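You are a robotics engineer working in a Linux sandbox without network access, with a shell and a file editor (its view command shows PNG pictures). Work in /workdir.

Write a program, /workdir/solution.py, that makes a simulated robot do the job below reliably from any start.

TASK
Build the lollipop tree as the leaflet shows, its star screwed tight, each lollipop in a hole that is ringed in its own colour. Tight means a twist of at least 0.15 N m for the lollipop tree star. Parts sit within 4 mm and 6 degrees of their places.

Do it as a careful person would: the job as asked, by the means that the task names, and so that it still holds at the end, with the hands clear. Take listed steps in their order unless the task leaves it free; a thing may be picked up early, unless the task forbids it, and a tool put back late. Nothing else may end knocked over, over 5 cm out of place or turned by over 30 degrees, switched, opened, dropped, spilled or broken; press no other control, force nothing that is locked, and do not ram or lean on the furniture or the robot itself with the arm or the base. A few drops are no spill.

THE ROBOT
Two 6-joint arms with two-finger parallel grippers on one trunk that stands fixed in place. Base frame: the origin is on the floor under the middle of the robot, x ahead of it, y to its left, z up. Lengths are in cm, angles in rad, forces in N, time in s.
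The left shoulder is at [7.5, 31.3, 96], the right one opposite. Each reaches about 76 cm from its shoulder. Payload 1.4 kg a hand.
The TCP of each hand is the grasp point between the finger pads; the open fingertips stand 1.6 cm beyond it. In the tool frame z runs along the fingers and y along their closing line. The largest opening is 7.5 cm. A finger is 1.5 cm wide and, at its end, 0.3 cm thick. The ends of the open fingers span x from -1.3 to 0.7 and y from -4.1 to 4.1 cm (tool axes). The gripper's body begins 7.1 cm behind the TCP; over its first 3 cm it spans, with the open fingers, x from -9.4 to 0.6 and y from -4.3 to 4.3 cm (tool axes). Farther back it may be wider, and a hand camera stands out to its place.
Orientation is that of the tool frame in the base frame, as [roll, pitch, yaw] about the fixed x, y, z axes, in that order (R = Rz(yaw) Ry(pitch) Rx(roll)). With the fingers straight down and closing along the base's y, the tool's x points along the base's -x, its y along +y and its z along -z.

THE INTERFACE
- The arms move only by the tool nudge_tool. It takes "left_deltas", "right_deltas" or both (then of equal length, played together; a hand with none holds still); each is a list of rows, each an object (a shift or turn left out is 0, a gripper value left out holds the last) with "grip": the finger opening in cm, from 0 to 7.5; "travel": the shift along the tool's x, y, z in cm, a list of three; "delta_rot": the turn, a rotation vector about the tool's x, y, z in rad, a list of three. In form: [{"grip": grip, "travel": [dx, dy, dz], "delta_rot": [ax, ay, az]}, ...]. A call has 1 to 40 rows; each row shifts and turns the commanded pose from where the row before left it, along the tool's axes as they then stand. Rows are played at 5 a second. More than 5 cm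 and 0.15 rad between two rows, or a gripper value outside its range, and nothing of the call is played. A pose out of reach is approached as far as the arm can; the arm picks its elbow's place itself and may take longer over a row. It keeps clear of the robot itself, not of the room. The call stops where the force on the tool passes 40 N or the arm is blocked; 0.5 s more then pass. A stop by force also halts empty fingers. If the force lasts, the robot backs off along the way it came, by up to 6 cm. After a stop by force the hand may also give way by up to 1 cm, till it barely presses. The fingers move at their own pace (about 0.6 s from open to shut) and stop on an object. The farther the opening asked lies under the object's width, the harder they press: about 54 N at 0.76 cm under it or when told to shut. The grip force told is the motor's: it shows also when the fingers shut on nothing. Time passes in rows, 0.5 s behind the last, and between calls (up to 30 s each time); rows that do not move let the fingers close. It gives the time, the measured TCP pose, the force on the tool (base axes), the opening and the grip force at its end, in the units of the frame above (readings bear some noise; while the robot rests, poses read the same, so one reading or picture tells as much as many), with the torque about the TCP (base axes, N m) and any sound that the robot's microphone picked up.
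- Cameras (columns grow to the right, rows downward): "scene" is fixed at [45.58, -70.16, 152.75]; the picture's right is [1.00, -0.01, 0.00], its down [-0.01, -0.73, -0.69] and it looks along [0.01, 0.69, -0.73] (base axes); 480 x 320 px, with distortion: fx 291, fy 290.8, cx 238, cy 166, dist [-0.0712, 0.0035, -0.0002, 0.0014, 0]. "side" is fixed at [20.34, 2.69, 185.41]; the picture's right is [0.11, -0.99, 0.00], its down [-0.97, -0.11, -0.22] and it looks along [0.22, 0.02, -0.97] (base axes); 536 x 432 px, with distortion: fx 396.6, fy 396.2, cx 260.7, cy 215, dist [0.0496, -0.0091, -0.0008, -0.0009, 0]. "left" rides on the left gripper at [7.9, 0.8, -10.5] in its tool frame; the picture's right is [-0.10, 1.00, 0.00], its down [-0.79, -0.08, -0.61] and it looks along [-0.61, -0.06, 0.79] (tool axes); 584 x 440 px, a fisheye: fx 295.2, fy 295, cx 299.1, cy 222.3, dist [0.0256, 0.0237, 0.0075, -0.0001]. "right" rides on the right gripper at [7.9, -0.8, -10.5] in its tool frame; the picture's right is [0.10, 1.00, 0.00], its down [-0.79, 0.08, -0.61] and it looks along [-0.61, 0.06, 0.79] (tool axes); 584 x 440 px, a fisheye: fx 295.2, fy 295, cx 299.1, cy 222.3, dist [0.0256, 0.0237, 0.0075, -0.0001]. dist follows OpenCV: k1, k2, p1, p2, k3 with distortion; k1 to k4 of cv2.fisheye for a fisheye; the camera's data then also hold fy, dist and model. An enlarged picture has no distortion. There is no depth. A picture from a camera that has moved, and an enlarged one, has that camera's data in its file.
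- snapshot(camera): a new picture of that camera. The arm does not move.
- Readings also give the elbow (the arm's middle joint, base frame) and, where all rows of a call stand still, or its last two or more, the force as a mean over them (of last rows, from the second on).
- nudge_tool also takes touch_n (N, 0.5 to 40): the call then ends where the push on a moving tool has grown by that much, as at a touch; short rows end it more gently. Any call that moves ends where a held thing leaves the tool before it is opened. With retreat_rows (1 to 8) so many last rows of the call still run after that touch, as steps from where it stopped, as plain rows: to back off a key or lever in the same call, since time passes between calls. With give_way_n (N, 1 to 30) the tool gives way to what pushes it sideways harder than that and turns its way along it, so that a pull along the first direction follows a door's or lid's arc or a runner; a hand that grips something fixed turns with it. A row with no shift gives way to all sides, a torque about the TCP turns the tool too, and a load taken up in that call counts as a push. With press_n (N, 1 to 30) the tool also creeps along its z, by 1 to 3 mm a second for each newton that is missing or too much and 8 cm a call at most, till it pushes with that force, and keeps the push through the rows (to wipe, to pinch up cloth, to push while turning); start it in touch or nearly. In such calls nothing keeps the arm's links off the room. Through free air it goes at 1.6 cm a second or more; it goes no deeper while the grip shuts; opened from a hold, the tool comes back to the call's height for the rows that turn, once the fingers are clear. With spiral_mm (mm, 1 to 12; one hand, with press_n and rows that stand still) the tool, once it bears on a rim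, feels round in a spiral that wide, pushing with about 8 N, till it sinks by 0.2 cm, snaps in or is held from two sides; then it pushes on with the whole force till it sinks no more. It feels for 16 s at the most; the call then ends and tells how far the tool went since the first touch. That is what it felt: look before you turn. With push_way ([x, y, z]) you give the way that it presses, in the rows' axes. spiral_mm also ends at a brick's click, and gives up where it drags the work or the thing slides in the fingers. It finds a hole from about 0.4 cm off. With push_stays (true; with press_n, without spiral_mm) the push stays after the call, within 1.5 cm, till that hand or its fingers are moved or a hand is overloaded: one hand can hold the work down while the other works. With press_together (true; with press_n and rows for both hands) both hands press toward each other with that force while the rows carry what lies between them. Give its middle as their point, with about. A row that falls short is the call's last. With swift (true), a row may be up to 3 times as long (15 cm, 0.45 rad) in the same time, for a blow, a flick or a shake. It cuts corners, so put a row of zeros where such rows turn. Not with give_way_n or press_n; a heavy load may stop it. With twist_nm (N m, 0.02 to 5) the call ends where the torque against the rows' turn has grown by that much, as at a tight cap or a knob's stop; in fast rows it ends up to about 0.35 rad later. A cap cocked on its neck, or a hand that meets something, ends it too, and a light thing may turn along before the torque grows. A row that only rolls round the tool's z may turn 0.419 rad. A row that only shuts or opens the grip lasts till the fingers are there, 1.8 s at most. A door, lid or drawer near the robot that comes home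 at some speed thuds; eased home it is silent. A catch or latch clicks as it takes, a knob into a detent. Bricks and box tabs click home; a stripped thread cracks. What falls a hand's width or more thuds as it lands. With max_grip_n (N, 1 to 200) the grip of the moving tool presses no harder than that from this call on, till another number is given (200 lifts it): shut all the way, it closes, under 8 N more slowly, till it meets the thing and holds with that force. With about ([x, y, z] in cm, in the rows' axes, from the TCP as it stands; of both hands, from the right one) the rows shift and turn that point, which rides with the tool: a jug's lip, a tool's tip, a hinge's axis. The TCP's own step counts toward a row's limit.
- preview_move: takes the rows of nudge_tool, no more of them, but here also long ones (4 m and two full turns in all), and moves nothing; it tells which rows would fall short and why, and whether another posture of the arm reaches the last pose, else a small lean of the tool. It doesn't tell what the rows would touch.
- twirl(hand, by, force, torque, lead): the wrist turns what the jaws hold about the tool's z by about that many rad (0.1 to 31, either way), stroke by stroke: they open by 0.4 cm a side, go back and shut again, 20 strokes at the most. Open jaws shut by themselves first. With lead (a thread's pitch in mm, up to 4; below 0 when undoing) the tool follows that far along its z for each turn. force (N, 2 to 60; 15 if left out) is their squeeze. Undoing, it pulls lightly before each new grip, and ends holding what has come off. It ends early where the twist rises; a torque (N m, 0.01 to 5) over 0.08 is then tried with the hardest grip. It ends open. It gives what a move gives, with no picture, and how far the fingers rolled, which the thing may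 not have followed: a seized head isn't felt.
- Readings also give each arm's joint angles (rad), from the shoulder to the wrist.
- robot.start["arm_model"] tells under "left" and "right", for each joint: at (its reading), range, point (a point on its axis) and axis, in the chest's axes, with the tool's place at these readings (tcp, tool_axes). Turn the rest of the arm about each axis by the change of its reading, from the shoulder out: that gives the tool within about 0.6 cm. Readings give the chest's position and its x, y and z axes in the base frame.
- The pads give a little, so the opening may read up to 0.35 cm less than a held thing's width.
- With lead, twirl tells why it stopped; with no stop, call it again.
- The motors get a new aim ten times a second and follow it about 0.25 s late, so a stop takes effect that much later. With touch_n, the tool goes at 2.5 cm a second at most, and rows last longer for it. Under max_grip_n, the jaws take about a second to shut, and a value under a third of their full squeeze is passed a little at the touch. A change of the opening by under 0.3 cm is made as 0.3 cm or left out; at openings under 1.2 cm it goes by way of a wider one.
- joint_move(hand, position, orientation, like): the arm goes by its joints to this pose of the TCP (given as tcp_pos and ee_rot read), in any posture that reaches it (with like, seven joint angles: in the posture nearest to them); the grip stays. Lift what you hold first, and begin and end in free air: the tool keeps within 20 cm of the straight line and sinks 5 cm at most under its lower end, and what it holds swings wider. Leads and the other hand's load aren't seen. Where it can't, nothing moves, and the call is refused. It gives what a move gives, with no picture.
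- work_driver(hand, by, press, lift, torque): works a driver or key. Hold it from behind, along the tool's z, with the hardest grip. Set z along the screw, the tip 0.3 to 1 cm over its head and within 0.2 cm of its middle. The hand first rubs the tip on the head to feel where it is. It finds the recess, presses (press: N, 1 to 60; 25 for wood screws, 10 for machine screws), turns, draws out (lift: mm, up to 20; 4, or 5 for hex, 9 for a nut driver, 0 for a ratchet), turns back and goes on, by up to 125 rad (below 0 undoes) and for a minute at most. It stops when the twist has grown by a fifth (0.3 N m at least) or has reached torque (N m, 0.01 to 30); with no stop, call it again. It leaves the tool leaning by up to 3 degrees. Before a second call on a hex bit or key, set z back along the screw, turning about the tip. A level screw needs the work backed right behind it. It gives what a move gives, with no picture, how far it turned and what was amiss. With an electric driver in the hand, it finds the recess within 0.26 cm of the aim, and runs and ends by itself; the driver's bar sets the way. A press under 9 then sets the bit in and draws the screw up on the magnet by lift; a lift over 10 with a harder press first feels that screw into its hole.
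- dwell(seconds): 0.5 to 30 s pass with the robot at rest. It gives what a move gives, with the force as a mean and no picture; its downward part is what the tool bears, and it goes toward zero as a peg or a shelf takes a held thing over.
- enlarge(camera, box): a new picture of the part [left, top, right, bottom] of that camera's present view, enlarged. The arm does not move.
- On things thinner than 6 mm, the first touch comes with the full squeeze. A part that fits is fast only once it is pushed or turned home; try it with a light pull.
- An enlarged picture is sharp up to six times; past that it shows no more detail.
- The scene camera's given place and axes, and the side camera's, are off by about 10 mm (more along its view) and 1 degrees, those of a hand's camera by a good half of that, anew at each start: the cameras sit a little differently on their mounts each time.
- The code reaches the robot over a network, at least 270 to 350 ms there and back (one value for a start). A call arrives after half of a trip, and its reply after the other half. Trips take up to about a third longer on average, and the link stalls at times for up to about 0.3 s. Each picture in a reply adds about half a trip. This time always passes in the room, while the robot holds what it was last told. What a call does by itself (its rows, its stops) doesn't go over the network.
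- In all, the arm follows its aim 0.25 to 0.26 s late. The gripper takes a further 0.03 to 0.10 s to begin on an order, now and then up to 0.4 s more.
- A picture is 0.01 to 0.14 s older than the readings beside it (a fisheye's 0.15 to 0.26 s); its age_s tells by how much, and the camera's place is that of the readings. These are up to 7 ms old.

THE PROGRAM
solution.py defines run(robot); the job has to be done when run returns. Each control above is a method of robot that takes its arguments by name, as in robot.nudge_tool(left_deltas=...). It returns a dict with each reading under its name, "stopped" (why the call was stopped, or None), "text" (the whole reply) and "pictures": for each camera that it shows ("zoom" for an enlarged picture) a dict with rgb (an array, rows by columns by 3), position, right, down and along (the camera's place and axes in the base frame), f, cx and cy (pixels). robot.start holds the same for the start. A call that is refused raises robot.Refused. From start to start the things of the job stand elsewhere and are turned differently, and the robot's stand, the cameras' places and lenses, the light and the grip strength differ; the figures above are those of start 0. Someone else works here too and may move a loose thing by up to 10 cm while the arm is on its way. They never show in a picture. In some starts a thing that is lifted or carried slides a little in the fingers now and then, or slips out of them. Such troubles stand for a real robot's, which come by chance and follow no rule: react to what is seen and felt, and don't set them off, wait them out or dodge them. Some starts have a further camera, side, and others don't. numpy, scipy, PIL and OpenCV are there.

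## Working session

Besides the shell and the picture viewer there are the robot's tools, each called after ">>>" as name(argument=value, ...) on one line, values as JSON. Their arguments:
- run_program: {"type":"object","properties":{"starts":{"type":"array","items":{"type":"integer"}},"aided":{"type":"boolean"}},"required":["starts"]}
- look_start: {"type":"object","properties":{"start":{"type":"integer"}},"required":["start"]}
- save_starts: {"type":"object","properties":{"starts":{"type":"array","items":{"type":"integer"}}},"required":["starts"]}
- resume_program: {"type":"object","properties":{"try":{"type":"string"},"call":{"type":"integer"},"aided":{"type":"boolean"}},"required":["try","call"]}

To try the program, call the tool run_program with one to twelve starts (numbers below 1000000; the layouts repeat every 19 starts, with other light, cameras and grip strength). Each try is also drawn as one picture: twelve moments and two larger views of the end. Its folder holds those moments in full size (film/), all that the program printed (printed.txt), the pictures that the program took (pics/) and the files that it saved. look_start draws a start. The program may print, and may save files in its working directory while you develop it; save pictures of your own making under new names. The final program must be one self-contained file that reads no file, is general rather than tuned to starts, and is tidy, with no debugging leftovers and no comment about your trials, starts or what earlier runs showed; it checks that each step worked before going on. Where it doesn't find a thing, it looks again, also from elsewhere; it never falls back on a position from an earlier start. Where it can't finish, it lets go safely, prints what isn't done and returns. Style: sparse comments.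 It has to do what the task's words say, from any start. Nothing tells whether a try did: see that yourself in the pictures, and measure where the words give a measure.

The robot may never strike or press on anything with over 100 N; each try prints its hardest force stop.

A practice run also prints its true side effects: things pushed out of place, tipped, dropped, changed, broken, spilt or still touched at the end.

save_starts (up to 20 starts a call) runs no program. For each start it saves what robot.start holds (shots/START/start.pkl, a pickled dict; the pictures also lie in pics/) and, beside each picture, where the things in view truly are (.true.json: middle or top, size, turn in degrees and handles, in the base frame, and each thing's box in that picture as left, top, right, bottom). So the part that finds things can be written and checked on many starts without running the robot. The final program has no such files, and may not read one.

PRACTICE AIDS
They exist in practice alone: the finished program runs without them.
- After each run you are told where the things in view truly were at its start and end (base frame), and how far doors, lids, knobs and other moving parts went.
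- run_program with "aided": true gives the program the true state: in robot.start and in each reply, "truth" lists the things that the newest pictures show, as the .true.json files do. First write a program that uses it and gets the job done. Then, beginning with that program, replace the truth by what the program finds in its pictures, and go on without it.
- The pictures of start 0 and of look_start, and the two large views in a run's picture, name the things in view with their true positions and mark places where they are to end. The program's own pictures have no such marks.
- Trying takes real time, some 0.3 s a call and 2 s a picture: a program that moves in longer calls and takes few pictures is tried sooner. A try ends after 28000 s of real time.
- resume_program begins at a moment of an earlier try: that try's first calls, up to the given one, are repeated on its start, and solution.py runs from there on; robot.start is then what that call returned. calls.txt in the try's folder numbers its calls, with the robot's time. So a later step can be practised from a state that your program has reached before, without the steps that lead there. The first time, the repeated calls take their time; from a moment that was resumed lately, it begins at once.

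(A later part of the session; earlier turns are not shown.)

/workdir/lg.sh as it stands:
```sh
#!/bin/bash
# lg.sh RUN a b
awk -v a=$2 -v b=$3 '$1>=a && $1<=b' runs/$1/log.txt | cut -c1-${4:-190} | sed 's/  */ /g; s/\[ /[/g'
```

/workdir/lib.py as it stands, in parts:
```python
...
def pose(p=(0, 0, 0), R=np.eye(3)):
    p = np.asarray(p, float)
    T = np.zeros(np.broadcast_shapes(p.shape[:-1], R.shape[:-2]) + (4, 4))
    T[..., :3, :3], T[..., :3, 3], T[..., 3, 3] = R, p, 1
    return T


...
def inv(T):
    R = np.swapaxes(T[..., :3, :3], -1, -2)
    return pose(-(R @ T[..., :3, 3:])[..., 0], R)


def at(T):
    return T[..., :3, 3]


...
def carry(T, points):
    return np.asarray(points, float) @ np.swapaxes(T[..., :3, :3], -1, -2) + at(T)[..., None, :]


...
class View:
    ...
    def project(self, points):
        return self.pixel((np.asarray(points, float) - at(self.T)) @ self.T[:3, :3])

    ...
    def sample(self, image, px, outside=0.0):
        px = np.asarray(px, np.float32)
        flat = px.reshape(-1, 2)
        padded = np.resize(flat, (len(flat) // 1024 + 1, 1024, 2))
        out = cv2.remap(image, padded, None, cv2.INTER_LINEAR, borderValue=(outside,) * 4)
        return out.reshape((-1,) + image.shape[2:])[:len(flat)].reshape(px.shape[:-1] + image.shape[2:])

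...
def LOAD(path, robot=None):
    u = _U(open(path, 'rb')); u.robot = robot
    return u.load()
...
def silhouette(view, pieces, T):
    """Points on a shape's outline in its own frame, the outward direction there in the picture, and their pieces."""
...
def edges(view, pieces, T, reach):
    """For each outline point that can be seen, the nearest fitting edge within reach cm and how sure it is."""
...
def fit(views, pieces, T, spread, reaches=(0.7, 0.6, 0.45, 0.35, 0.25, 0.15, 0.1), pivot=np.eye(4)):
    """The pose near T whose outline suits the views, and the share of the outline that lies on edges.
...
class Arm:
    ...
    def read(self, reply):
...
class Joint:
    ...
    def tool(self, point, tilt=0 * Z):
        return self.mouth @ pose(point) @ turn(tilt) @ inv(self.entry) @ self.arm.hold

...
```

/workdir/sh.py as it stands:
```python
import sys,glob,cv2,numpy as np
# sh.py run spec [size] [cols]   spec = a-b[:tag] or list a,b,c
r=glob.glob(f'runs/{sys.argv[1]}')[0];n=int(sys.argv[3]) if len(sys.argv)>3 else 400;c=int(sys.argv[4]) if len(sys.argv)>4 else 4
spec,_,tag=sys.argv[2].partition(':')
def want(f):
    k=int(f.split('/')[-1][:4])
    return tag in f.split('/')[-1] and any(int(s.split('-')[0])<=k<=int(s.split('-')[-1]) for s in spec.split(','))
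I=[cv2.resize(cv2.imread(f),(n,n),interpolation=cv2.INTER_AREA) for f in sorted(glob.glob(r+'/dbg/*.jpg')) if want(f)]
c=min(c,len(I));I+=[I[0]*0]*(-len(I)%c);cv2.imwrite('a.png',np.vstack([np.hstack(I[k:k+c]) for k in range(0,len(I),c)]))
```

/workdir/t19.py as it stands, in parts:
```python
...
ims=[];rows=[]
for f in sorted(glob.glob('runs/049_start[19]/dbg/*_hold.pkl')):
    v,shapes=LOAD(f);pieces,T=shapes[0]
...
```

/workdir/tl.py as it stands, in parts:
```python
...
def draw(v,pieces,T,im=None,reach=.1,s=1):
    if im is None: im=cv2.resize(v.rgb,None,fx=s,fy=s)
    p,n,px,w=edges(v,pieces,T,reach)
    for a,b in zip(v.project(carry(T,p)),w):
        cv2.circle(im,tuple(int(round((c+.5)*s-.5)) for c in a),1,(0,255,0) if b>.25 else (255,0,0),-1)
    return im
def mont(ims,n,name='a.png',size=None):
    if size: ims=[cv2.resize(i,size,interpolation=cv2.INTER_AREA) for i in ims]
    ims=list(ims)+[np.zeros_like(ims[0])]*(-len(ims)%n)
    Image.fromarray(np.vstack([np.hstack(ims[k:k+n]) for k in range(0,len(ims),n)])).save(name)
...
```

View /workdir/a.png

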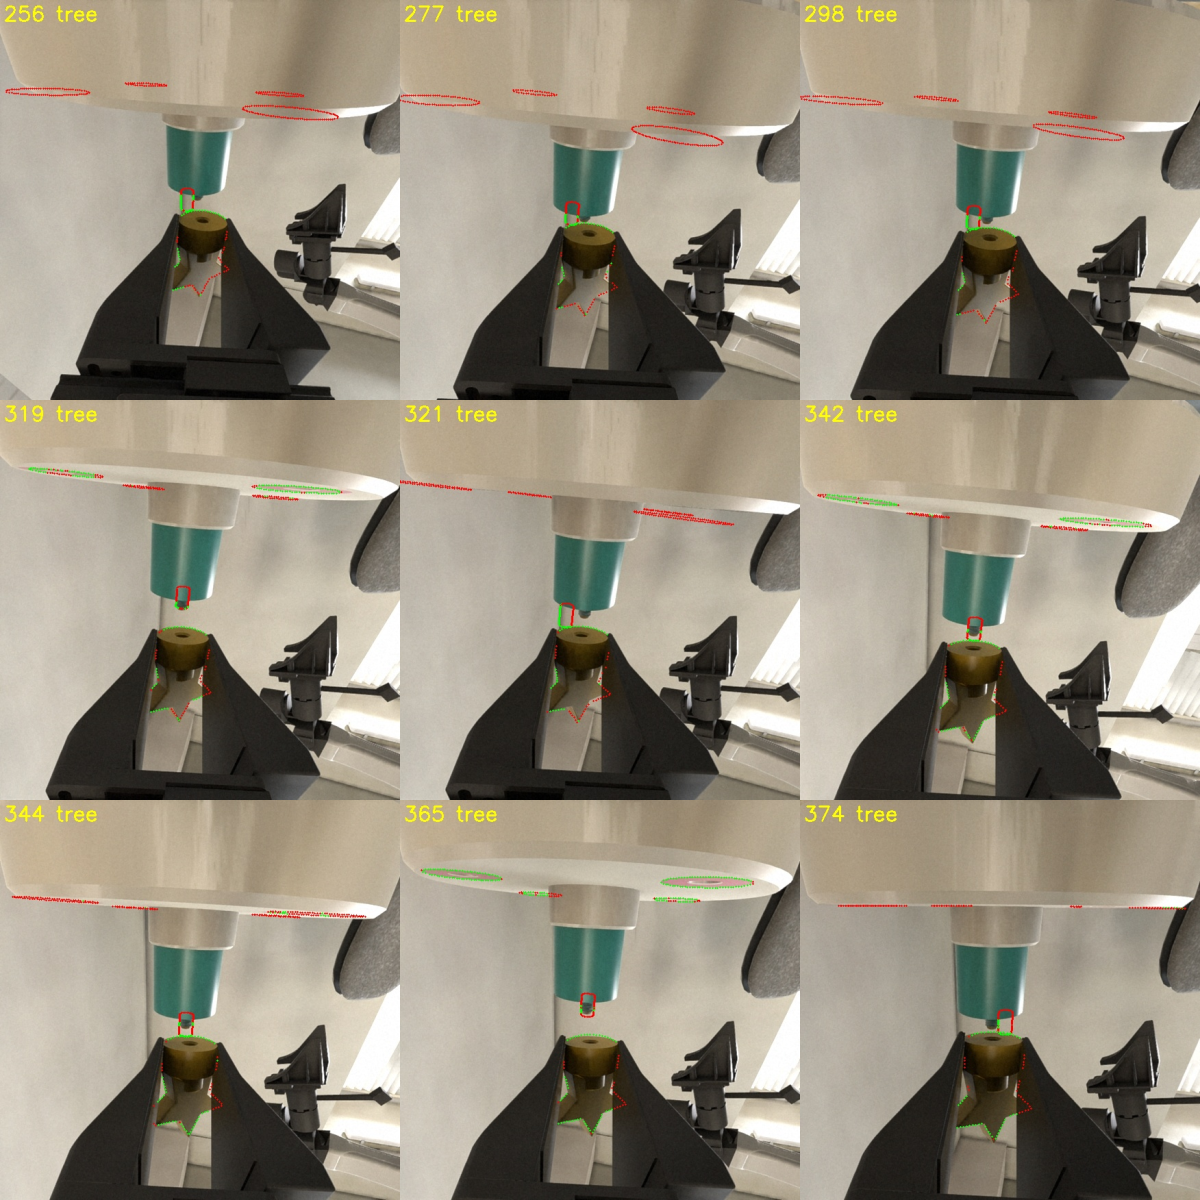

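```bash
cd /workdir && export OMP_NUM_THREADS=1 OPENBLAS_NUM_THREADS=1; ./lg.sh 056_start7 1151 1162 200 | grep -v -E "evidence|trace" | head -16; ./lg.sh 056_start7 100 218 180 | grep -v -E "evidence|trace|  to " | head -40;  ./lg.sh 056_start7 570 640 180 | grep -v -E "evidence|trace|  to " | head -40; python sh.py 056_start7 125-160,572-606,735-742,1152-1162 400 5
```

```text
1151 tree [-0.39 -0.24 0.04] [0.07 0.24 0.2 ] q 0.68
1151 ball [0.38 -0.03 5.79] from [0.46 0.03 5.77] q 0.77
1151 LEAN red lollipop [0.38 -0.03 5.79] truth ([38.8, 7.5, 80.0], 5, -55.0) 1799.5
1151 FILLED red [-8.8 0. 0. ] 1799.5
1151 pick blue lollipop 21.09 left stick [52.15 34.18 76.58] axis in tool [1. 0. -0.] 1.18 1799.5
1154 spot blue lollipop [-0.07 -0.17 -0.12] [-2.27 -0.02 0.34] q 0.89
1156 spot blue lollipop [0.01 0.01 -0.09] [-0.98 -0.02 0.03] q 0.85
1159 take left stick off [0.03 0.1 0.21] [-0.58 0.29 0.22]
1160 width 0.24 0.38 58.7
1162 hold blue lollipop left [5.81 -0.11 0.32] [1. 0.02 0.04] moved [-0.05 -0.11 -0.06] 2.55 q 0.8
1162 setting 1000.02 1000.0 least 0.57
1162 TROUBLE Trouble('there is no room for the blue lollipop') 
1162 setting 1000.02 1000.0 least 0.57
1162 TROUBLE Trouble('there is no room for the blue lollipop') 
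1162 setting 1000.02 1000.0 least 0.57
1162 TROUBLE Trouble('there is no room for the blue lollipop') 
120 calibration 170 210 1.2 [48.34 6.69 77.51 -0.01]
120 pick trunk 0.59 left shaft [33.43 26.25 76.72] axis in tool [-0.5 0. -0.87] 2.98 170.0
123 spot trunk [-0.04 -0.06 0.11] [1.01 -0.09 -0.21] q 0.97
125 spot trunk [0.03 -0.04 -0.02] [-0.06 0.01 0.29] q 0.84
130 take left shaft off [-0.07 0.05 0.11] [-0. -0.35 0.21]
131 width 1.29 1.38 59.3
133 hold trunk left [4.46 -0.08 8.35] [-0.5 0. -0.87] moved [-0.02 -0.08 0.02] 0.17 q 0.58
133 setting 0.11 0.03 least 0.07
136 to [0. 0. 0.9] tip [-0.1 0.01 0.73] tilt [0.22 0.57 0.21] F [-2.3 0.8 -0.7]
138 hold trunk left [-5.05 -0.01 8.35] [0.52 -0.01 -0.85] moved [-9.5 0.07 -0. ] 61.33 q 0.55
139 TROUBLE Trouble('the trunk has turned in the hand') 
139 setting 0.26 0.03 least 0.07
142 to [0. 0. 0.9] tip [0.31 0.01 1.07] tilt [0.08 -0.92 0.2 ] F [-5.2 -0.8 -0.2]
143 hold trunk left [-4.56 0.08 8.61] [0.46 -0.02 -0.89] moved [0.48 0.09 0.26] 4.03 q 0.56
143 tree [0.19 0.02 0.18] [-0.05 0.11 -0.05] q 0.9
144 to [0. 0. 0.9] tip [0.35 -0.08 1.05] tilt [-0.04 -0.09 0.13] F [-1.9 0.8 -0.8]
145 hold trunk left [-3.91 0.31 8.9 ] [0.39 -0.04 -0.92] moved [0.65 0.23 0.3 ] 4.85 q 0.45
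145 tree [0.13 -0.08 0.2 ] [-0.1 0.07 -0.13] q 0.91
146 to [-0.25 0.25 0.85] tip [-0.1 0.42 0.84] tilt [7.29 6.77 -0.41] F [0.4 0.6 0.4]
147 to [-0.25 0.25 0.85] tip [-0.14 0.21 0.88] tilt [7.18 6.81 -0.21] F [-6. 1.2 -0.4]
148 to [-0.25 0.25 -0.5 ] tip [-0.17 0.04 -0.29] tilt [7.06 6.85 -0.17] F [0.7 0.7 0.8]
149 to [0.45 -0.45 -0.7 ] tip [0.4 -0.61 -0.56] tilt [7.08 6.82 -0.08] F [-3. 0. 0.8]
150 to [0.1 -0.1 -1.2] tip [0.33 -0.29 -1.37] tilt [0.77 -0.14 0.22] F [3.8 -1.2 0. ]
151 to [-0. -0. -2.5] tip [0.23 -0.27 -2.27] tilt [0.24 0.04 0.27] F [-2.2 1.2 -0.8]
152 to [0.23 -0.27 -2.47] tip [0.28 -0.39 -2.31] tilt [0.14 -0.16 0.04] F [-5.9 2.1 -1.4]
156 spot trunk [0.74 0.12 0.06] [-2.92 1.59 -0.05] q 0.15
156 left [0. 0. 0.] [0. 0. 1.] ([54.8, 6.5, 78.7], 90, -1.0) 244.8
156 TROUBLE Lost('the trunk got lost') 
170 found trunk [54.68 -0.16 78.84] [0.02 1. -0. ]
170 pick trunk 13.11 left body [54.68 -0.16 78.84] axis in tool [-1. 0. 0.] 3.8 264.9
175 spot trunk [0.05 -0.07 0.28] [0.46 0.36 0.37] q 0.96
177 spot trunk [0.02 -0. 0.13] [-0.52 0.16 -0.11] q 0.91
182 take left body off [0.03 -0.05 -0.09] [0.04 -0.06 0.24]
183 width 2.8 3.0 59.1
185 hold trunk left [2.15 -0.12 0.88] [-1. 0.02 -0.01] moved [-0.01 -0.12 0.09] 1.33 q 0.82
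185 setting 1000.02 1000.0 least 0.07
185 hand over trunk to right shaft axis in tool [-0.64 0. -0.77] [38.43 -5.7 84.24] 288.9
188 hold trunk left [2.11 -0.11 0.9 ] [-1. 0.02 0. ] moved [-0.05 0.01 0.01] 0.46 q 0.75
191 hold trunk right [2.12 -0.46 1.09] [-1. 0.04 -0.01] moved [0.01 -0.35 0.2 ] 1.22 q 0.69
193 spot trunk [-0.03 -0.03 0.02] [0.18 0.05 -0.12] q 0.6
570 tree [0.15 0.28 0.17] [-0.11 -0.21 0.41] q 0.79
570 ball [0.01 0.49 5.79] from [-0.09 0.41 5.81] q 0.84
570 LEAN red lollipop [0.01 0.49 5.79] truth ([57.1, 6.9, 80.0], 5, -169.0) 914.5
570 FILLED red [8.8 0. 0. ] 914.5
570 pick purple lollipop 15.19 left ball [56.41 -23.73 82.69] axis in tool [-0.94 0. -0.34] 4.22 914.5
574 spot purple lollipop [0.09 0.18 0.35] [-0. 0. 0.] q 0.31
574 TROUBLE Lost('the purple lollipop got lost') 
588 found purple lollipop [56.51 -23.63 82.74] [0. 0. 1.]
588 pick purple lollipop 17.8 right ball [56.51 -23.63 82.74] axis in tool [-0.5 0. -0.87] 4.22 941.4
591 spot purple lollipop [0.04 0.01 0.03] [-0. 0. -0.] q 0.82
593 spot purple lollipop [-0.03 0.01 -0.02] [-0. 0. -0.] q 0.79
597 take right ball off [-0. 0.01 -0.08] [-0.07 -0.33 -0.15]
598 width 2.48 2.62 58.0
600 hold purple lollipop right [-0.26 -0. 0.59] [-0.57 -0.04 -0.82] moved [-0.06 -0. 0.01] 5.6 q 0.55
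600 setting 1000.02 0.76 least 0.72
600 set aside purple lollipop [38.17 -18.31 78.2 ] [-0.67 0.65 0.36] 8.74
605 TROUBLE Lost('the purple lollipop got lost') 
617 found purple lollipop [37.34 -19. 76.5 ] [-0.75 0.66 -0.01]
617 pick purple lollipop 7.23 right stick [37.34 -19. 76.5 ] axis in tool [1. 0. -0.] 1.98 984.9
620 spot purple lollipop [-0.01 -0. 0.05] [-0.26 -0.3 0.07] q 0.89
622 spot purple lollipop [-0. 0. 0.07] [0.08 0.09 0.16] q 0.86
628 take right stick off [0.06 0.07 0.21] [-0.13 -0.11 0.06]
629 width 0.24 0.38 58.8
631 hold purple lollipop right [4.81 0.02 0.76] [1. 0.02 0.09] moved [-0.03 0.02 0.01] 5.3 q 0.88
631 setting 1000.02 1000.0 least 0.72
631 hand over purple lollipop to left ball axis in tool [-0.13 -0.64 -0.75] [42.5 -8.41 84.7 ] 1004.4
634 hold purple lollipop right [4.86 0.07 0.76] [0.97 0.02 0.24] moved [0.06 0.05 -0. ] 8.66 q 0.89
637 hold purple lollipop left [4.76 -0.04 0.96] [1. -0.01 -0.01] moved [-0.1 -0.11 0.2 ] 14.61 q 0.7
637 TROUBLE hand-over missed
637 setting 1000.02 1000.0 least 0.72
637 hand over purple lollipop to left ball axis in tool [-0.15 -0.5 -0.85] [44.61 -9.26 87.64] 1016.5
```

View /workdir/a.png

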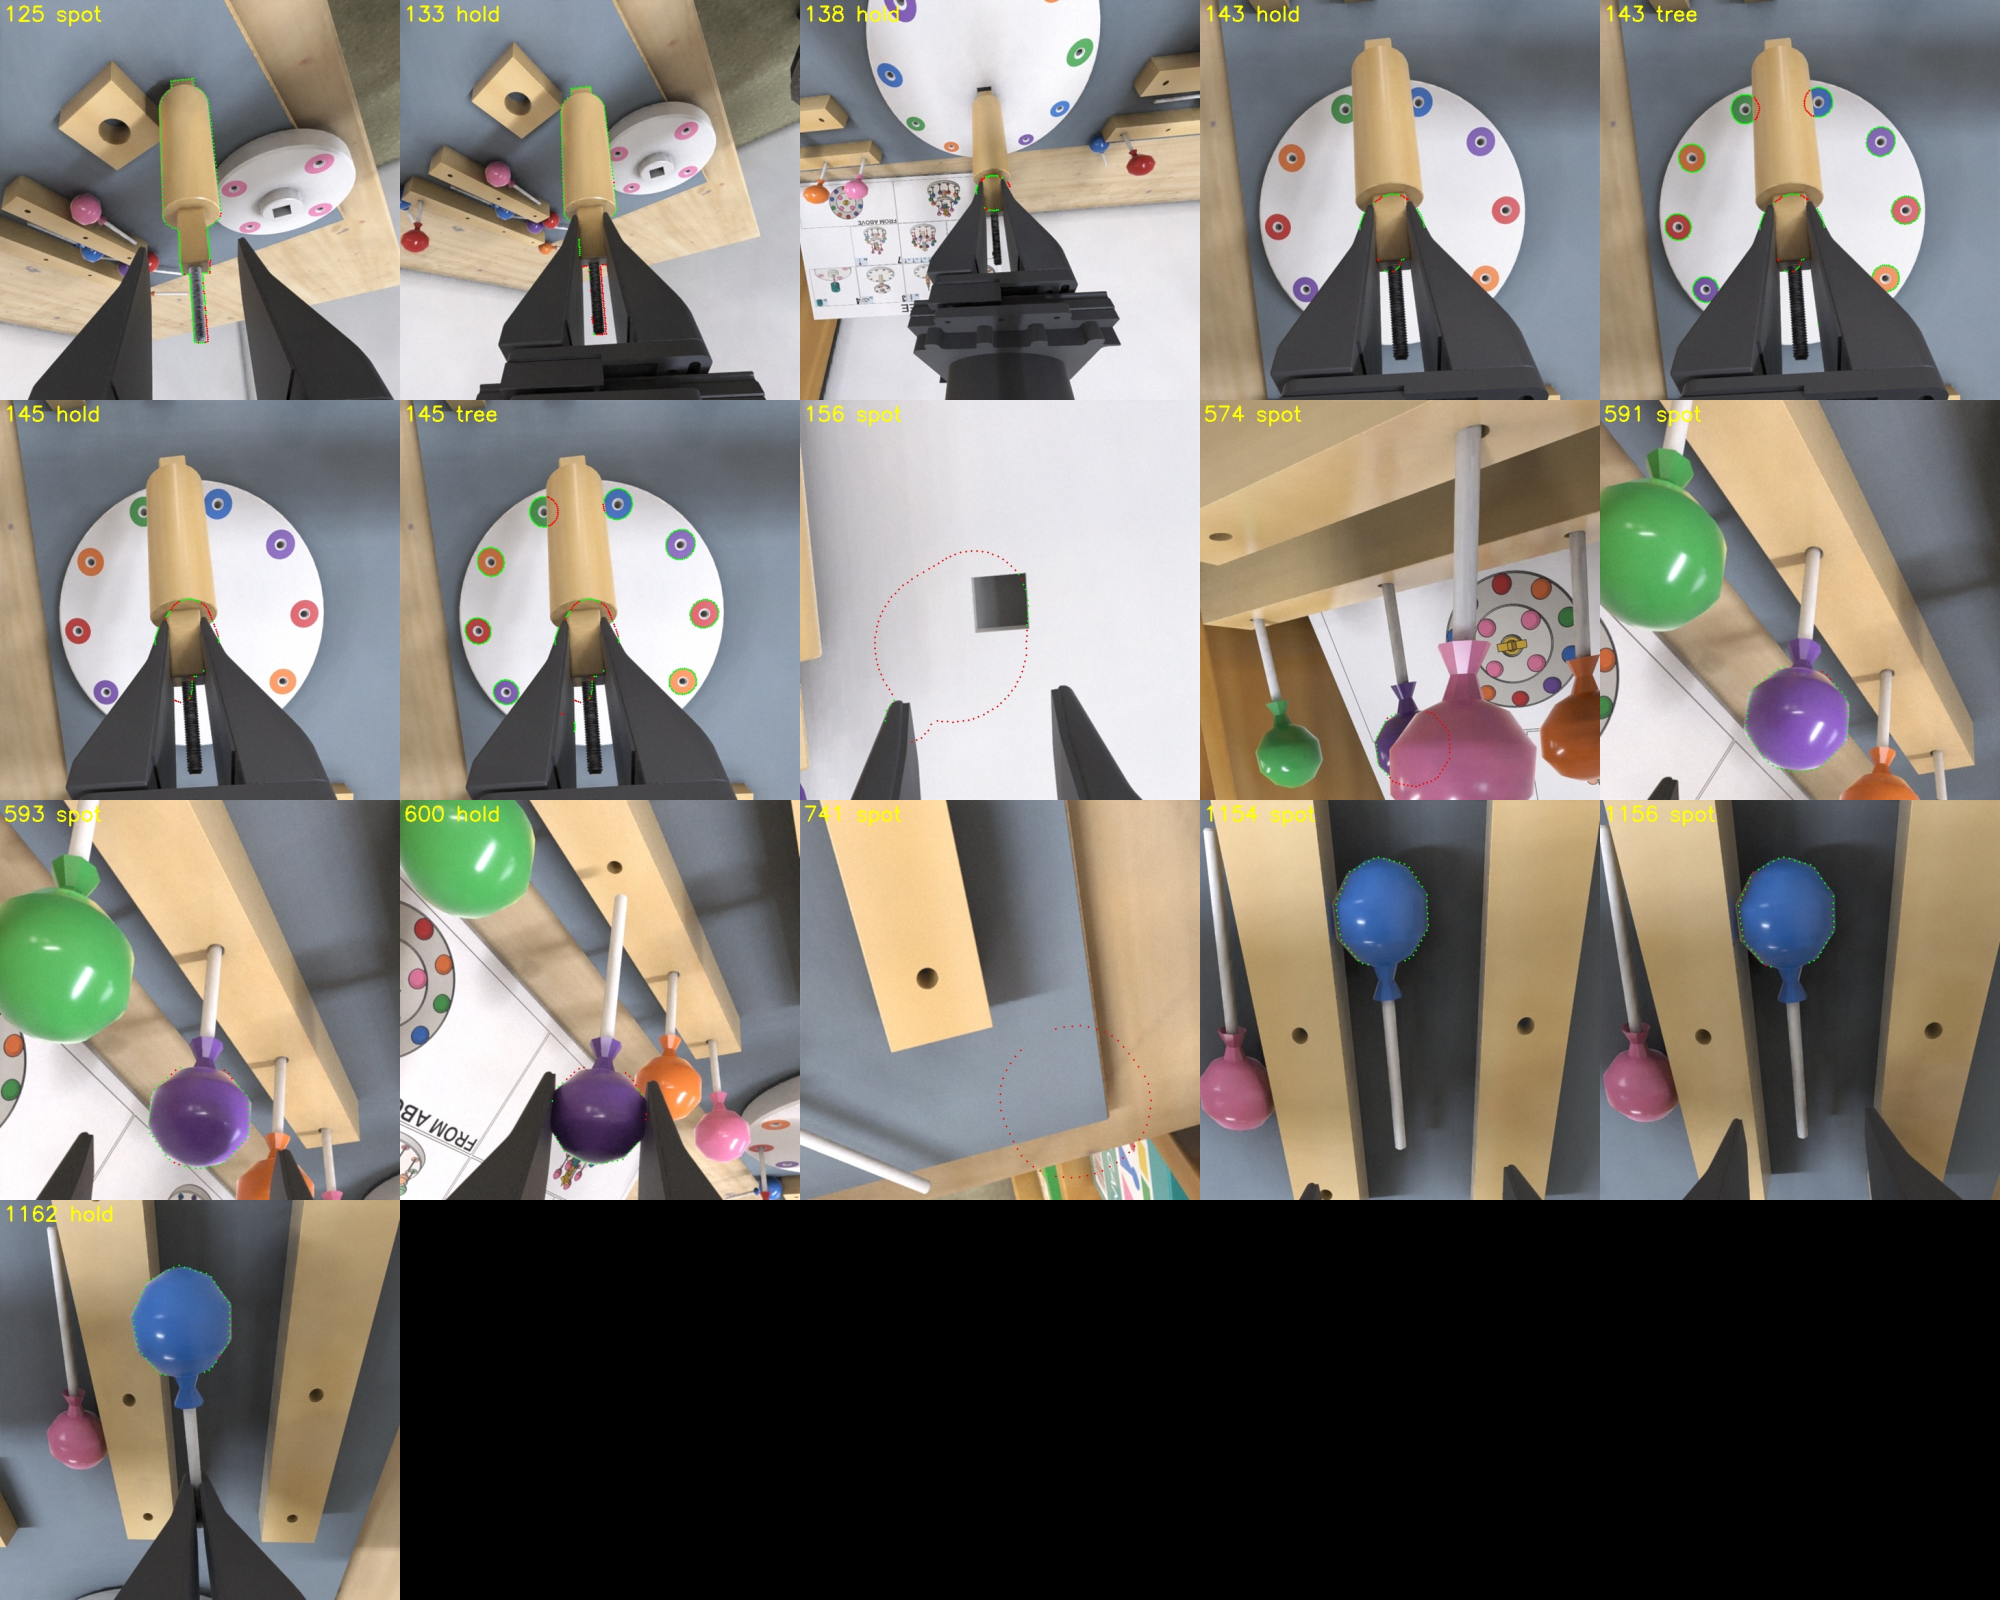

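```bash
cd /workdir && export OMP_NUM_THREADS=1 OPENBLAS_NUM_THREADS=1; ls runs/056_start7/dbg | head -8; ls runs/056_start7/pics | head -3; ls runs/056_start7/pics | wc -l; sed -n '/^def silhouette/,/^def edges/p' dev/p2b.py; grep -h -E "to \[-0. +-0. +-(2.5|3.9|[0-9.]+) *\] tip" runs/05[46]_start*/log.txt runs/049*/log.txt | sed 's/  */ /g' | awk '{print $4,$5,$6,$7,$8,$9,$10,$11}' | sed 's/.*-0\. \(-[0-9.]*\).*tip \[.* \(-[0-9.]*\) *\].*/\1 \2/' | sort | awk '{a[$1]=a[$1]" "$2} END{for(k in a)print k,":",a[k]}'; ./lg.sh 056_start13 936 1010 180 | grep -v -E "evidence|trace|  to " | head -30;python sh.py 056_start13 938-1006 400 4
```

```text
0123_spot.jpg
0123_spot.pkl
0125_spot.jpg
0125_spot.pkl
0133_hold.jpg
0133_hold.pkl
0138_hold.jpg
0138_hold.pkl
000_left.json
000_left.png
000_right.json
540
def silhouette(view, pieces, T):
    """Points on a shape's outline in its own frame, the outward direction there in the picture, and their pieces."""
    M = inv(frame(at(view.T), at(T) - at(view.T))) @ T
    flatten = lambda points: (lambda c: c[:, :2] / c[:, 2:] * M[2, 3])(carry(M, points))
    loops = []
    for _, points in pieces:
        order = cv2.convexHull(flatten(points).astype(np.float32), returnPoints=False)[:, 0]
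        loops.append(points[np.r_[order, order[0]]])
    rims = [flatten(loop) for loop in loops]
    found = []
    for k, (loop, rim) in enumerate(zip(loops, rims)):
        way = np.r_[0, np.cumsum(norm(np.diff(rim, axis=0)))]
        marks = np.arange(0.05, way[-1] - 0.05, max(0.15, way[-1] / 100))
        here, ahead = (np.stack([np.interp(s, way, c) for c in loop.T], 1) for s in (marks, marks + 0.01))
        free = np.full(len(here), pieces[k][0] != '')
        for other in rims[:k] + rims[k + 1:]:
            out = unit(np.diff(other, axis=0)) @ [[0, -1], [1, 0]]
            free &= ((flatten(here)[:, None] - other[:-1]) * out).sum(-1).max(1) > 0.06
        found.append((here[free], ahead[free], np.full(free.sum(), k)))
    here, ahead, piece = map(np.concatenate, zip(*found))
    return here, unit(view.project(carry(T, ahead)) - view.project(carry(T, here))) @ [[0, -1], [1, 0]], piece


def edges(view, pieces, T, reach):
-4.45 :  -1.72 -1.75 -1.75 -1.75 -1.77 -3.2 -3.46 -3.54 -3.54 -3.55 -3.55 -3.56 -3.58 -3.59 -3.59 -3.59 -3.62
-2.5 :  -1.59 -1.6 -1.61 -1.65 -1.67 -1.67 -1.67 -1.68 -1.69 -1.72 -1.77 -1.82 -2.27
-3.9 :  -2.82 -2.83 -2.84 -2.85 -2.86 -2.87 -2.89 -2.9 -2.91 -2.92 -2.93 -2.94
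936 tree [-0.5 0.2 0.09] [-0.37 -0.43 -0.75] q 0.8
936 ball [0.31 0.09 5.8 ] from [0.47 0.01 5.79] q 0.91
936 LEAN red lollipop [0.31 0.09 5.8 ] truth ([39.0, 2.0, 80.0], 5, 56.0) 1551.8
936 FILLED red [-8.8 0. 0. ] 1551.8
936 pick green lollipop 28.07 right stick [61.1 -40.57 75.62] axis in tool [-0.87 0. 0.5 ] 1.18 1551.8
942 spot green lollipop [-0.01 -0.04 0.08] [0.33 0.74 0.7 ] q 0.32
942 TROUBLE Lost('the green lollipop got lost') 
954 found green lollipop [61.18 -40.59 75.44] [0.92 -0.4 -0.01]
954 pick green lollipop 31.13 right stick [61.18 -40.59 75.44] axis in tool [-0.87 0. 0.5 ] 1.18 1578.1
958 spot green lollipop [0.04 -0.05 0.18] [2.35 5.6 0.17] q 0.3
958 TROUBLE Lost('the green lollipop got lost') 
970 found green lollipop [61. -40.47 75.56] [0.91 -0.41 0.01]
970 found green lollipop [49.97 -8.3 83.86] [0.21 0.37 0.91]
970 pick green lollipop 29.79 right ball [61. -40.47 75.56] axis in tool [-0.87 0. 0.5 ] 3.42 1605.1
974 spot green lollipop [0.06 -0.11 0.17] [2.05 4.64 0.47] q 0.33
974 TROUBLE Lost('the green lollipop got lost') 
986 found green lollipop [60.98 -40.67 75.66] [0.92 -0.4 -0. ]
986 pick green lollipop 28.63 right stick [60.98 -40.67 75.66] axis in tool [-0.97 0. 0.26] 1.18 1633.7
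989 spot green lollipop [0.1 -0.14 0.16] [-0.04 -0.1 0.35] q 0.5
991 spot green lollipop [0.01 -0.01 -0.03] [0.25 0.57 0.59] q 0.69
997 take right stick off [-0.4 0. -0.09] [-0.15 -1.7 -0. ]
998 width 0.0 0.38 40.4
1000 pick green lollipop 27.46 right stick [61.09 -40.82 75.79] axis in tool [-0.97 0. 0.26] 1.18 1656.7
1004 spot green lollipop [-0.02 0.66 0.39] [0. 0. 0.] q 0.09
1004 TROUBLE Lost('the green lollipop got lost') 
```

View /workdir/a.png

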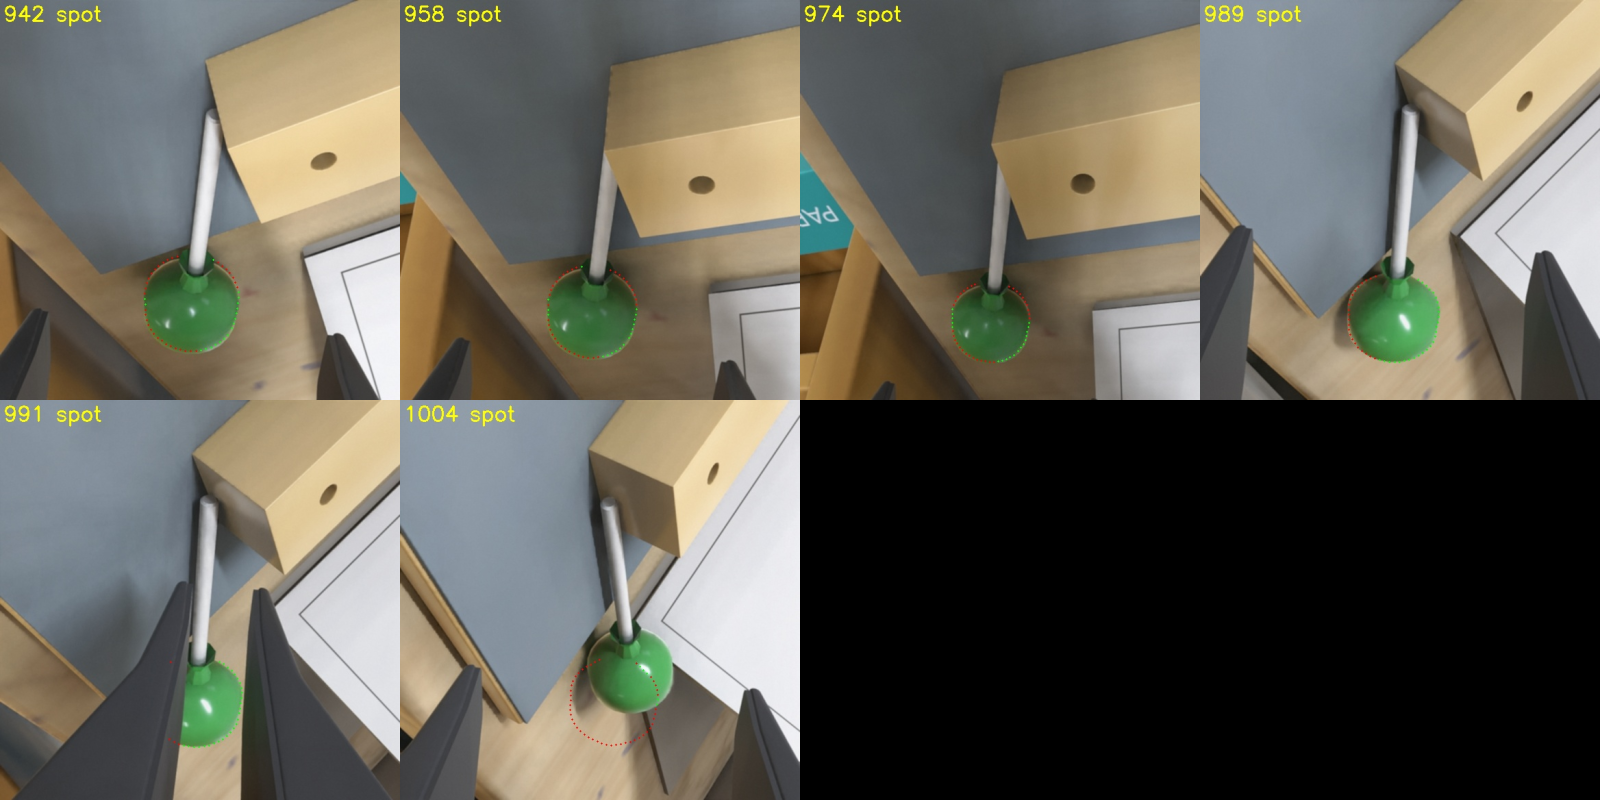

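```bash
cd /workdir && export OMP_NUM_THREADS=1 OPENBLAS_NUM_THREADS=1; cat > t31.py <<'E'
exec(open('tl.py').read())
import re,collections
R=collections.defaultdict(list)
for run in sorted(glob.glob('runs/056_start*')+glob.glob('runs/054_start*')):
    log={}
    for l in open(run+'/log.txt'):
        m=re.match(r'(\d+) +(hold|spot) (\w+)',l)
        if m: log[(int(m[1]),m[2])]=l
    for f in sorted(glob.glob(run+'/dbg/*_hold.pkl')+glob.glob(run+'/dbg/*_spot.pkl')):
        n,tag=os.path.basename(f)[:-4].split('_'); l=log.get((int(n),tag))
        if not l or (run.endswith('15') and int(n)>1600): continue
        kind='lollipop' if 'lollipop' in l else l.split()[2]
        if kind=='lollipop' and int(n)%3: continue
        v,((pieces,T),)=LOAD(f)
        tot=len(silhouette(v,pieces,T)[0]); p,nn,px,w=edges(v,pieces,T,.1)
        r=((v.project(carry(T,p))-px)*nn).sum(1)
        good=((w>.25)&(np.abs(r)<.09)).sum()
        R[kind,tag].append((tot,len(w),good,float(l.split()[-1]),run[5:]+':'+n))
for k,L in sorted(R.items()):
    A=np.array([x[:4] for x in L],float)
    print(k,len(L),'tot',np.percentile(A[:,0],[5,50]),'shown/tot',np.percentile(A[:,1]/A[:,0],[2,10,50]),'good/tot',np.percentile(A[:,2]/A[:,0],[2,10,25,50]),'q',np.percentile(A[:,3],[2,10,50]))
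    print('    ',[(x[4],x[0],x[1],int(x[2]),x[3]) for x in sorted(L,key=lambda x:x[1]/x[0])[:4]])
E
python t31.py
```

```text
('bead', 'hold') 23 tot [76. 79.] shown/tot [0.64 0.64 0.7 ] good/tot [0.45 0.47 0.56 0.65] q [0.58 0.62 0.82]
     [('054_start16:0205', 80, 51, 48, 0.84), ('056_start13:0197', 78, 50, 45, 0.79), ('056_start15:0244', 76, 49, 34, 0.65), ('054_start2:0192', 79, 51, 50, 0.91)]
('bead', 'spot') 24 tot [78. 79.] shown/tot [1. 1. 1.] good/tot [0.77 0.83 0.92 1.  ] q [0.72 0.78 0.94]
     [('054_start11:0205', 79, 79, 79, 0.94), ('054_start11:0207', 79, 79, 76, 0.92), ('054_start11:0227', 79, 79, 67, 0.79), ('054_start16:0191', 79, 79, 79, 0.94)]
('lollipop', 'hold') 167 tot [50. 51.] shown/tot [0.27 0.61 0.87] good/tot [0.13 0.34 0.51 0.63] q [0.25 0.4  0.67]
     [('054_start2:1014', 50, 8, 7, 0.5), ('054_start11:0870', 50, 11, 6, 0.35), ('054_start6:0915', 50, 12, 10, 0.4), ('056_start7:0903', 52, 13, 12, 0.59)]
('lollipop', 'spot') 112 tot [50. 51.] shown/tot [0.89 1.   1.  ] good/tot [0.19 0.64 0.8  0.9 ] q [0.17 0.57 0.8 ]
     [('054_start2:0714', 51, 30, 24, 0.7), ('054_start2:1230', 51, 40, 32, 0.68), ('056_start13:1203', 51, 45, 20, 0.43), ('054_start6:0711', 51, 46, 33, 0.4)]
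('star', 'hold') 34 tot [86.2 97.5] shown/tot [0.71 0.74 0.9 ] good/tot [0.32 0.37 0.56 0.75] q [0.42 0.46 0.8 ]
     [('054_start2:0220', 92, 65, 61, 0.87), ('056_start0:0277', 92, 65, 30, 0.46), ('054_start16:0236', 96, 70, 66, 0.85), ('056_start0:0298', 92, 68, 28, 0.41)]
('star', 'spot') 130 tot [90. 95.] shown/tot [0.89 1.   1.  ] good/tot [0.72 0.84 0.9  0.96] q [0.77 0.81 0.92]
     [('054_start2:0222', 86, 59, 56, 0.83), ('054_start16:0238', 98, 68, 67, 0.9), ('056_start0:0242', 96, 82, 74, 0.85), ('054_start6:0218', 94, 86, 71, 0.78)]
('tier', 'hold') 16 tot [144. 160.] shown/tot [0.86 0.88 0.92] good/tot [0.82 0.83 0.85 0.88] q [0.84 0.86 0.93]
     [('054_start16:0173', 165, 142, 136, 0.93), ('054_start16:0177', 165, 144, 136, 0.91), ('056_start0:0201', 155, 136, 131, 0.93), ('056_start13:0170', 151, 133, 133, 0.96)]
('tier', 'spot') 25 tot [148.4 165. ] shown/tot [0.97 0.98 1.  ] good/tot [0.47 0.93 0.97 1.  ] q [0.45 0.9  0.97]
     [('056_start7:0225', 167, 161, 159, 0.96), ('054_start11:0180', 165, 160, 160, 0.97), ('056_start0:0192', 157, 153, 153, 0.97), ('054_start16:0167', 166, 162, 161, 0.96)]
('trunk', 'hold') 39 tot [121.4 255. ] shown/tot [0.51 0.62 0.8 ] good/tot [0.31 0.39 0.43 0.57] q [0.44 0.51 0.7 ]
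     [('056_start7:0138', 94, 46, 30, 0.55), ('056_start7:0143', 98, 51, 35, 0.56), ('056_start7:0145', 124, 70, 37, 0.45), ('056_start7:0191', 240, 141, 99, 0.69)]
('trunk', 'spot') 33 tot [163.2 238. ] shown/tot [0.8 0.9 1. ] good/tot [0.32 0.72 0.77 0.82] q [0.44 0.73 0.83]
     [('056_start7:0193', 252, 167, 107, 0.6), ('056_start0:0126', 218, 192, 168, 0.84), ('056_start0:0163', 249, 220, 199, 0.88), ('056_start0:0144', 261, 234, 205, 0.83)]
```

```bash
cd /workdir && export OMP_NUM_THREADS=1 OPENBLAS_NUM_THREADS=1; cat > t32.py <<'E'
exec(open('tl.py').read())
v0,((pc,T0),)=LOAD('runs/056_start7/dbg/0133_hold.pkl'); v,_=LOAD('runs/056_start7/dbg/0138_hold.pkl')
T=v.tool@inv(v0.tool)@T0
piv=inv(T0)@v0.tool@pose([-.3,0,.3])
T1,q=fit([v],pc,T,np.array([0.2, 0.1, 0.2, 0.08, 0.15, 0.08]),pivot=piv)
print(q,at(inv(T)@T1))
ims=[draw(v,pc,T),draw(v,pc,T1)]
v2,_=LOAD('runs/056_start7/dbg/0143_hold.pkl');T=v2.tool@inv(v0.tool)@T0
T1,q=fit([v2],pc,T,np.array([0.2, 0.1, 0.2, 0.08, 0.15, 0.08]),pivot=piv);print(q)
ims.append(draw(v2,pc,T1))
mont(ims,3,size=(640,640))
print(v2.arm.white)
P=v2.project(carry(T1,[[0,0,z] for z in (1,3,5,7)]));print(v2.sample(v2.tone,P))
P=v.project(carry(v.tool@inv(v0.tool)@T0,[[0,0,z] for z in (1,3,5,7)]));print(v.sample(v.tone,P))
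E
python t32.py; cat dev/p2a.py | head -34
```

```text
0.47928994082840237 [ 0.01 -0.07 -0.04]
0.6904761904761905
[219.7  214.9  220.48]
[[ 0.41  0.08 -0.18]
 [ 0.44  0.1  -0.2 ]
 [ 0.46  0.1  -0.22]
 [ 0.58  0.12 -0.58]]
[[ 0.43  0.09 -0.31]
 [ 0.47  0.1  -0.39]
 [ 0.5   0.11 -0.46]
 [ 0.6   0.11 -0.84]]


# ---------------------------------------------------------------- colours

TONES = {'red': (1.05, -0.4, -1.0), 'orange': (1.2, 0.04, -0.55), 'green': (-0.03, 0.63, -0.8), 'blue': (-1.06, 0.03, -0.65),
         'purple': (-0.3, -0.46, -0.75), 'pink': (0.27, -0.39, -0.3), 'teal': (-0.84, 0.41, -0.65), 'yellow': (1.27, 0.48, -0.4),
         'wood': (0.6, 0.12, -0.5), 'table': (0.4, 0.08, -0.35), 'white': (0.001, 0, -0.1), 'mat': (-0.16, 0.02, -0.65),
         'steel': (0.02, 0, -0.7), 'dark': (0.001, 0, -1.7), 'brown': (1.4, 0.3, -1.4)}


def unlike(tone, colour, shade=0.0):
    """How far tones are from a colour, in steps of its usual spread; strong colours may lie in shade."""
    u, v, light = TONES[colour]
    full = np.hypot(u, v)
    along, across = (tone[..., 0] * u + tone[..., 1] * v) / full, (tone[..., 1] * u - tone[..., 0] * v) / full
    slack = 1 + shade * min(full, 1) * np.clip(light - tone[..., 2], 0, 1.5)
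    return np.sqrt(((along - full) / (0.08 + 0.17 * full)) ** 2 + (across / (0.06 + 0.06 * full)) ** 2 + ((tone[..., 2] - light) / 0.4) ** 2) / slack


COLOURS = list(TONES)
SHADES = np.stack(np.meshgrid(np.arange(-2, 2.5, 0.03), np.arange(-1.2, 1.2, 0.03), np.arange(-3, 0.8, 0.1), indexing='ij'), -1)
ODDITY = np.stack([unlike(SHADES.astype(np.float32), name) for name in COLOURS])
PALETTE = np.where(ODDITY.min(0) < 3.5, ODDITY.argmin(0), len(COLOURS)).astype(np.uint8)


def colours(view):
    """For each pixel the number of its colour."""
    def nearest():
        index = np.rint((view.tone - SHADES[0, 0, 0]) / (SHADES[1, 1, 1] - SHADES[0, 0, 0])).astype(int)
        return PALETTE[tuple(np.moveaxis(index.clip(0, np.array(PALETTE.shape) - 1), -1, 0))]

    return view.kept('colours', nearest)
```

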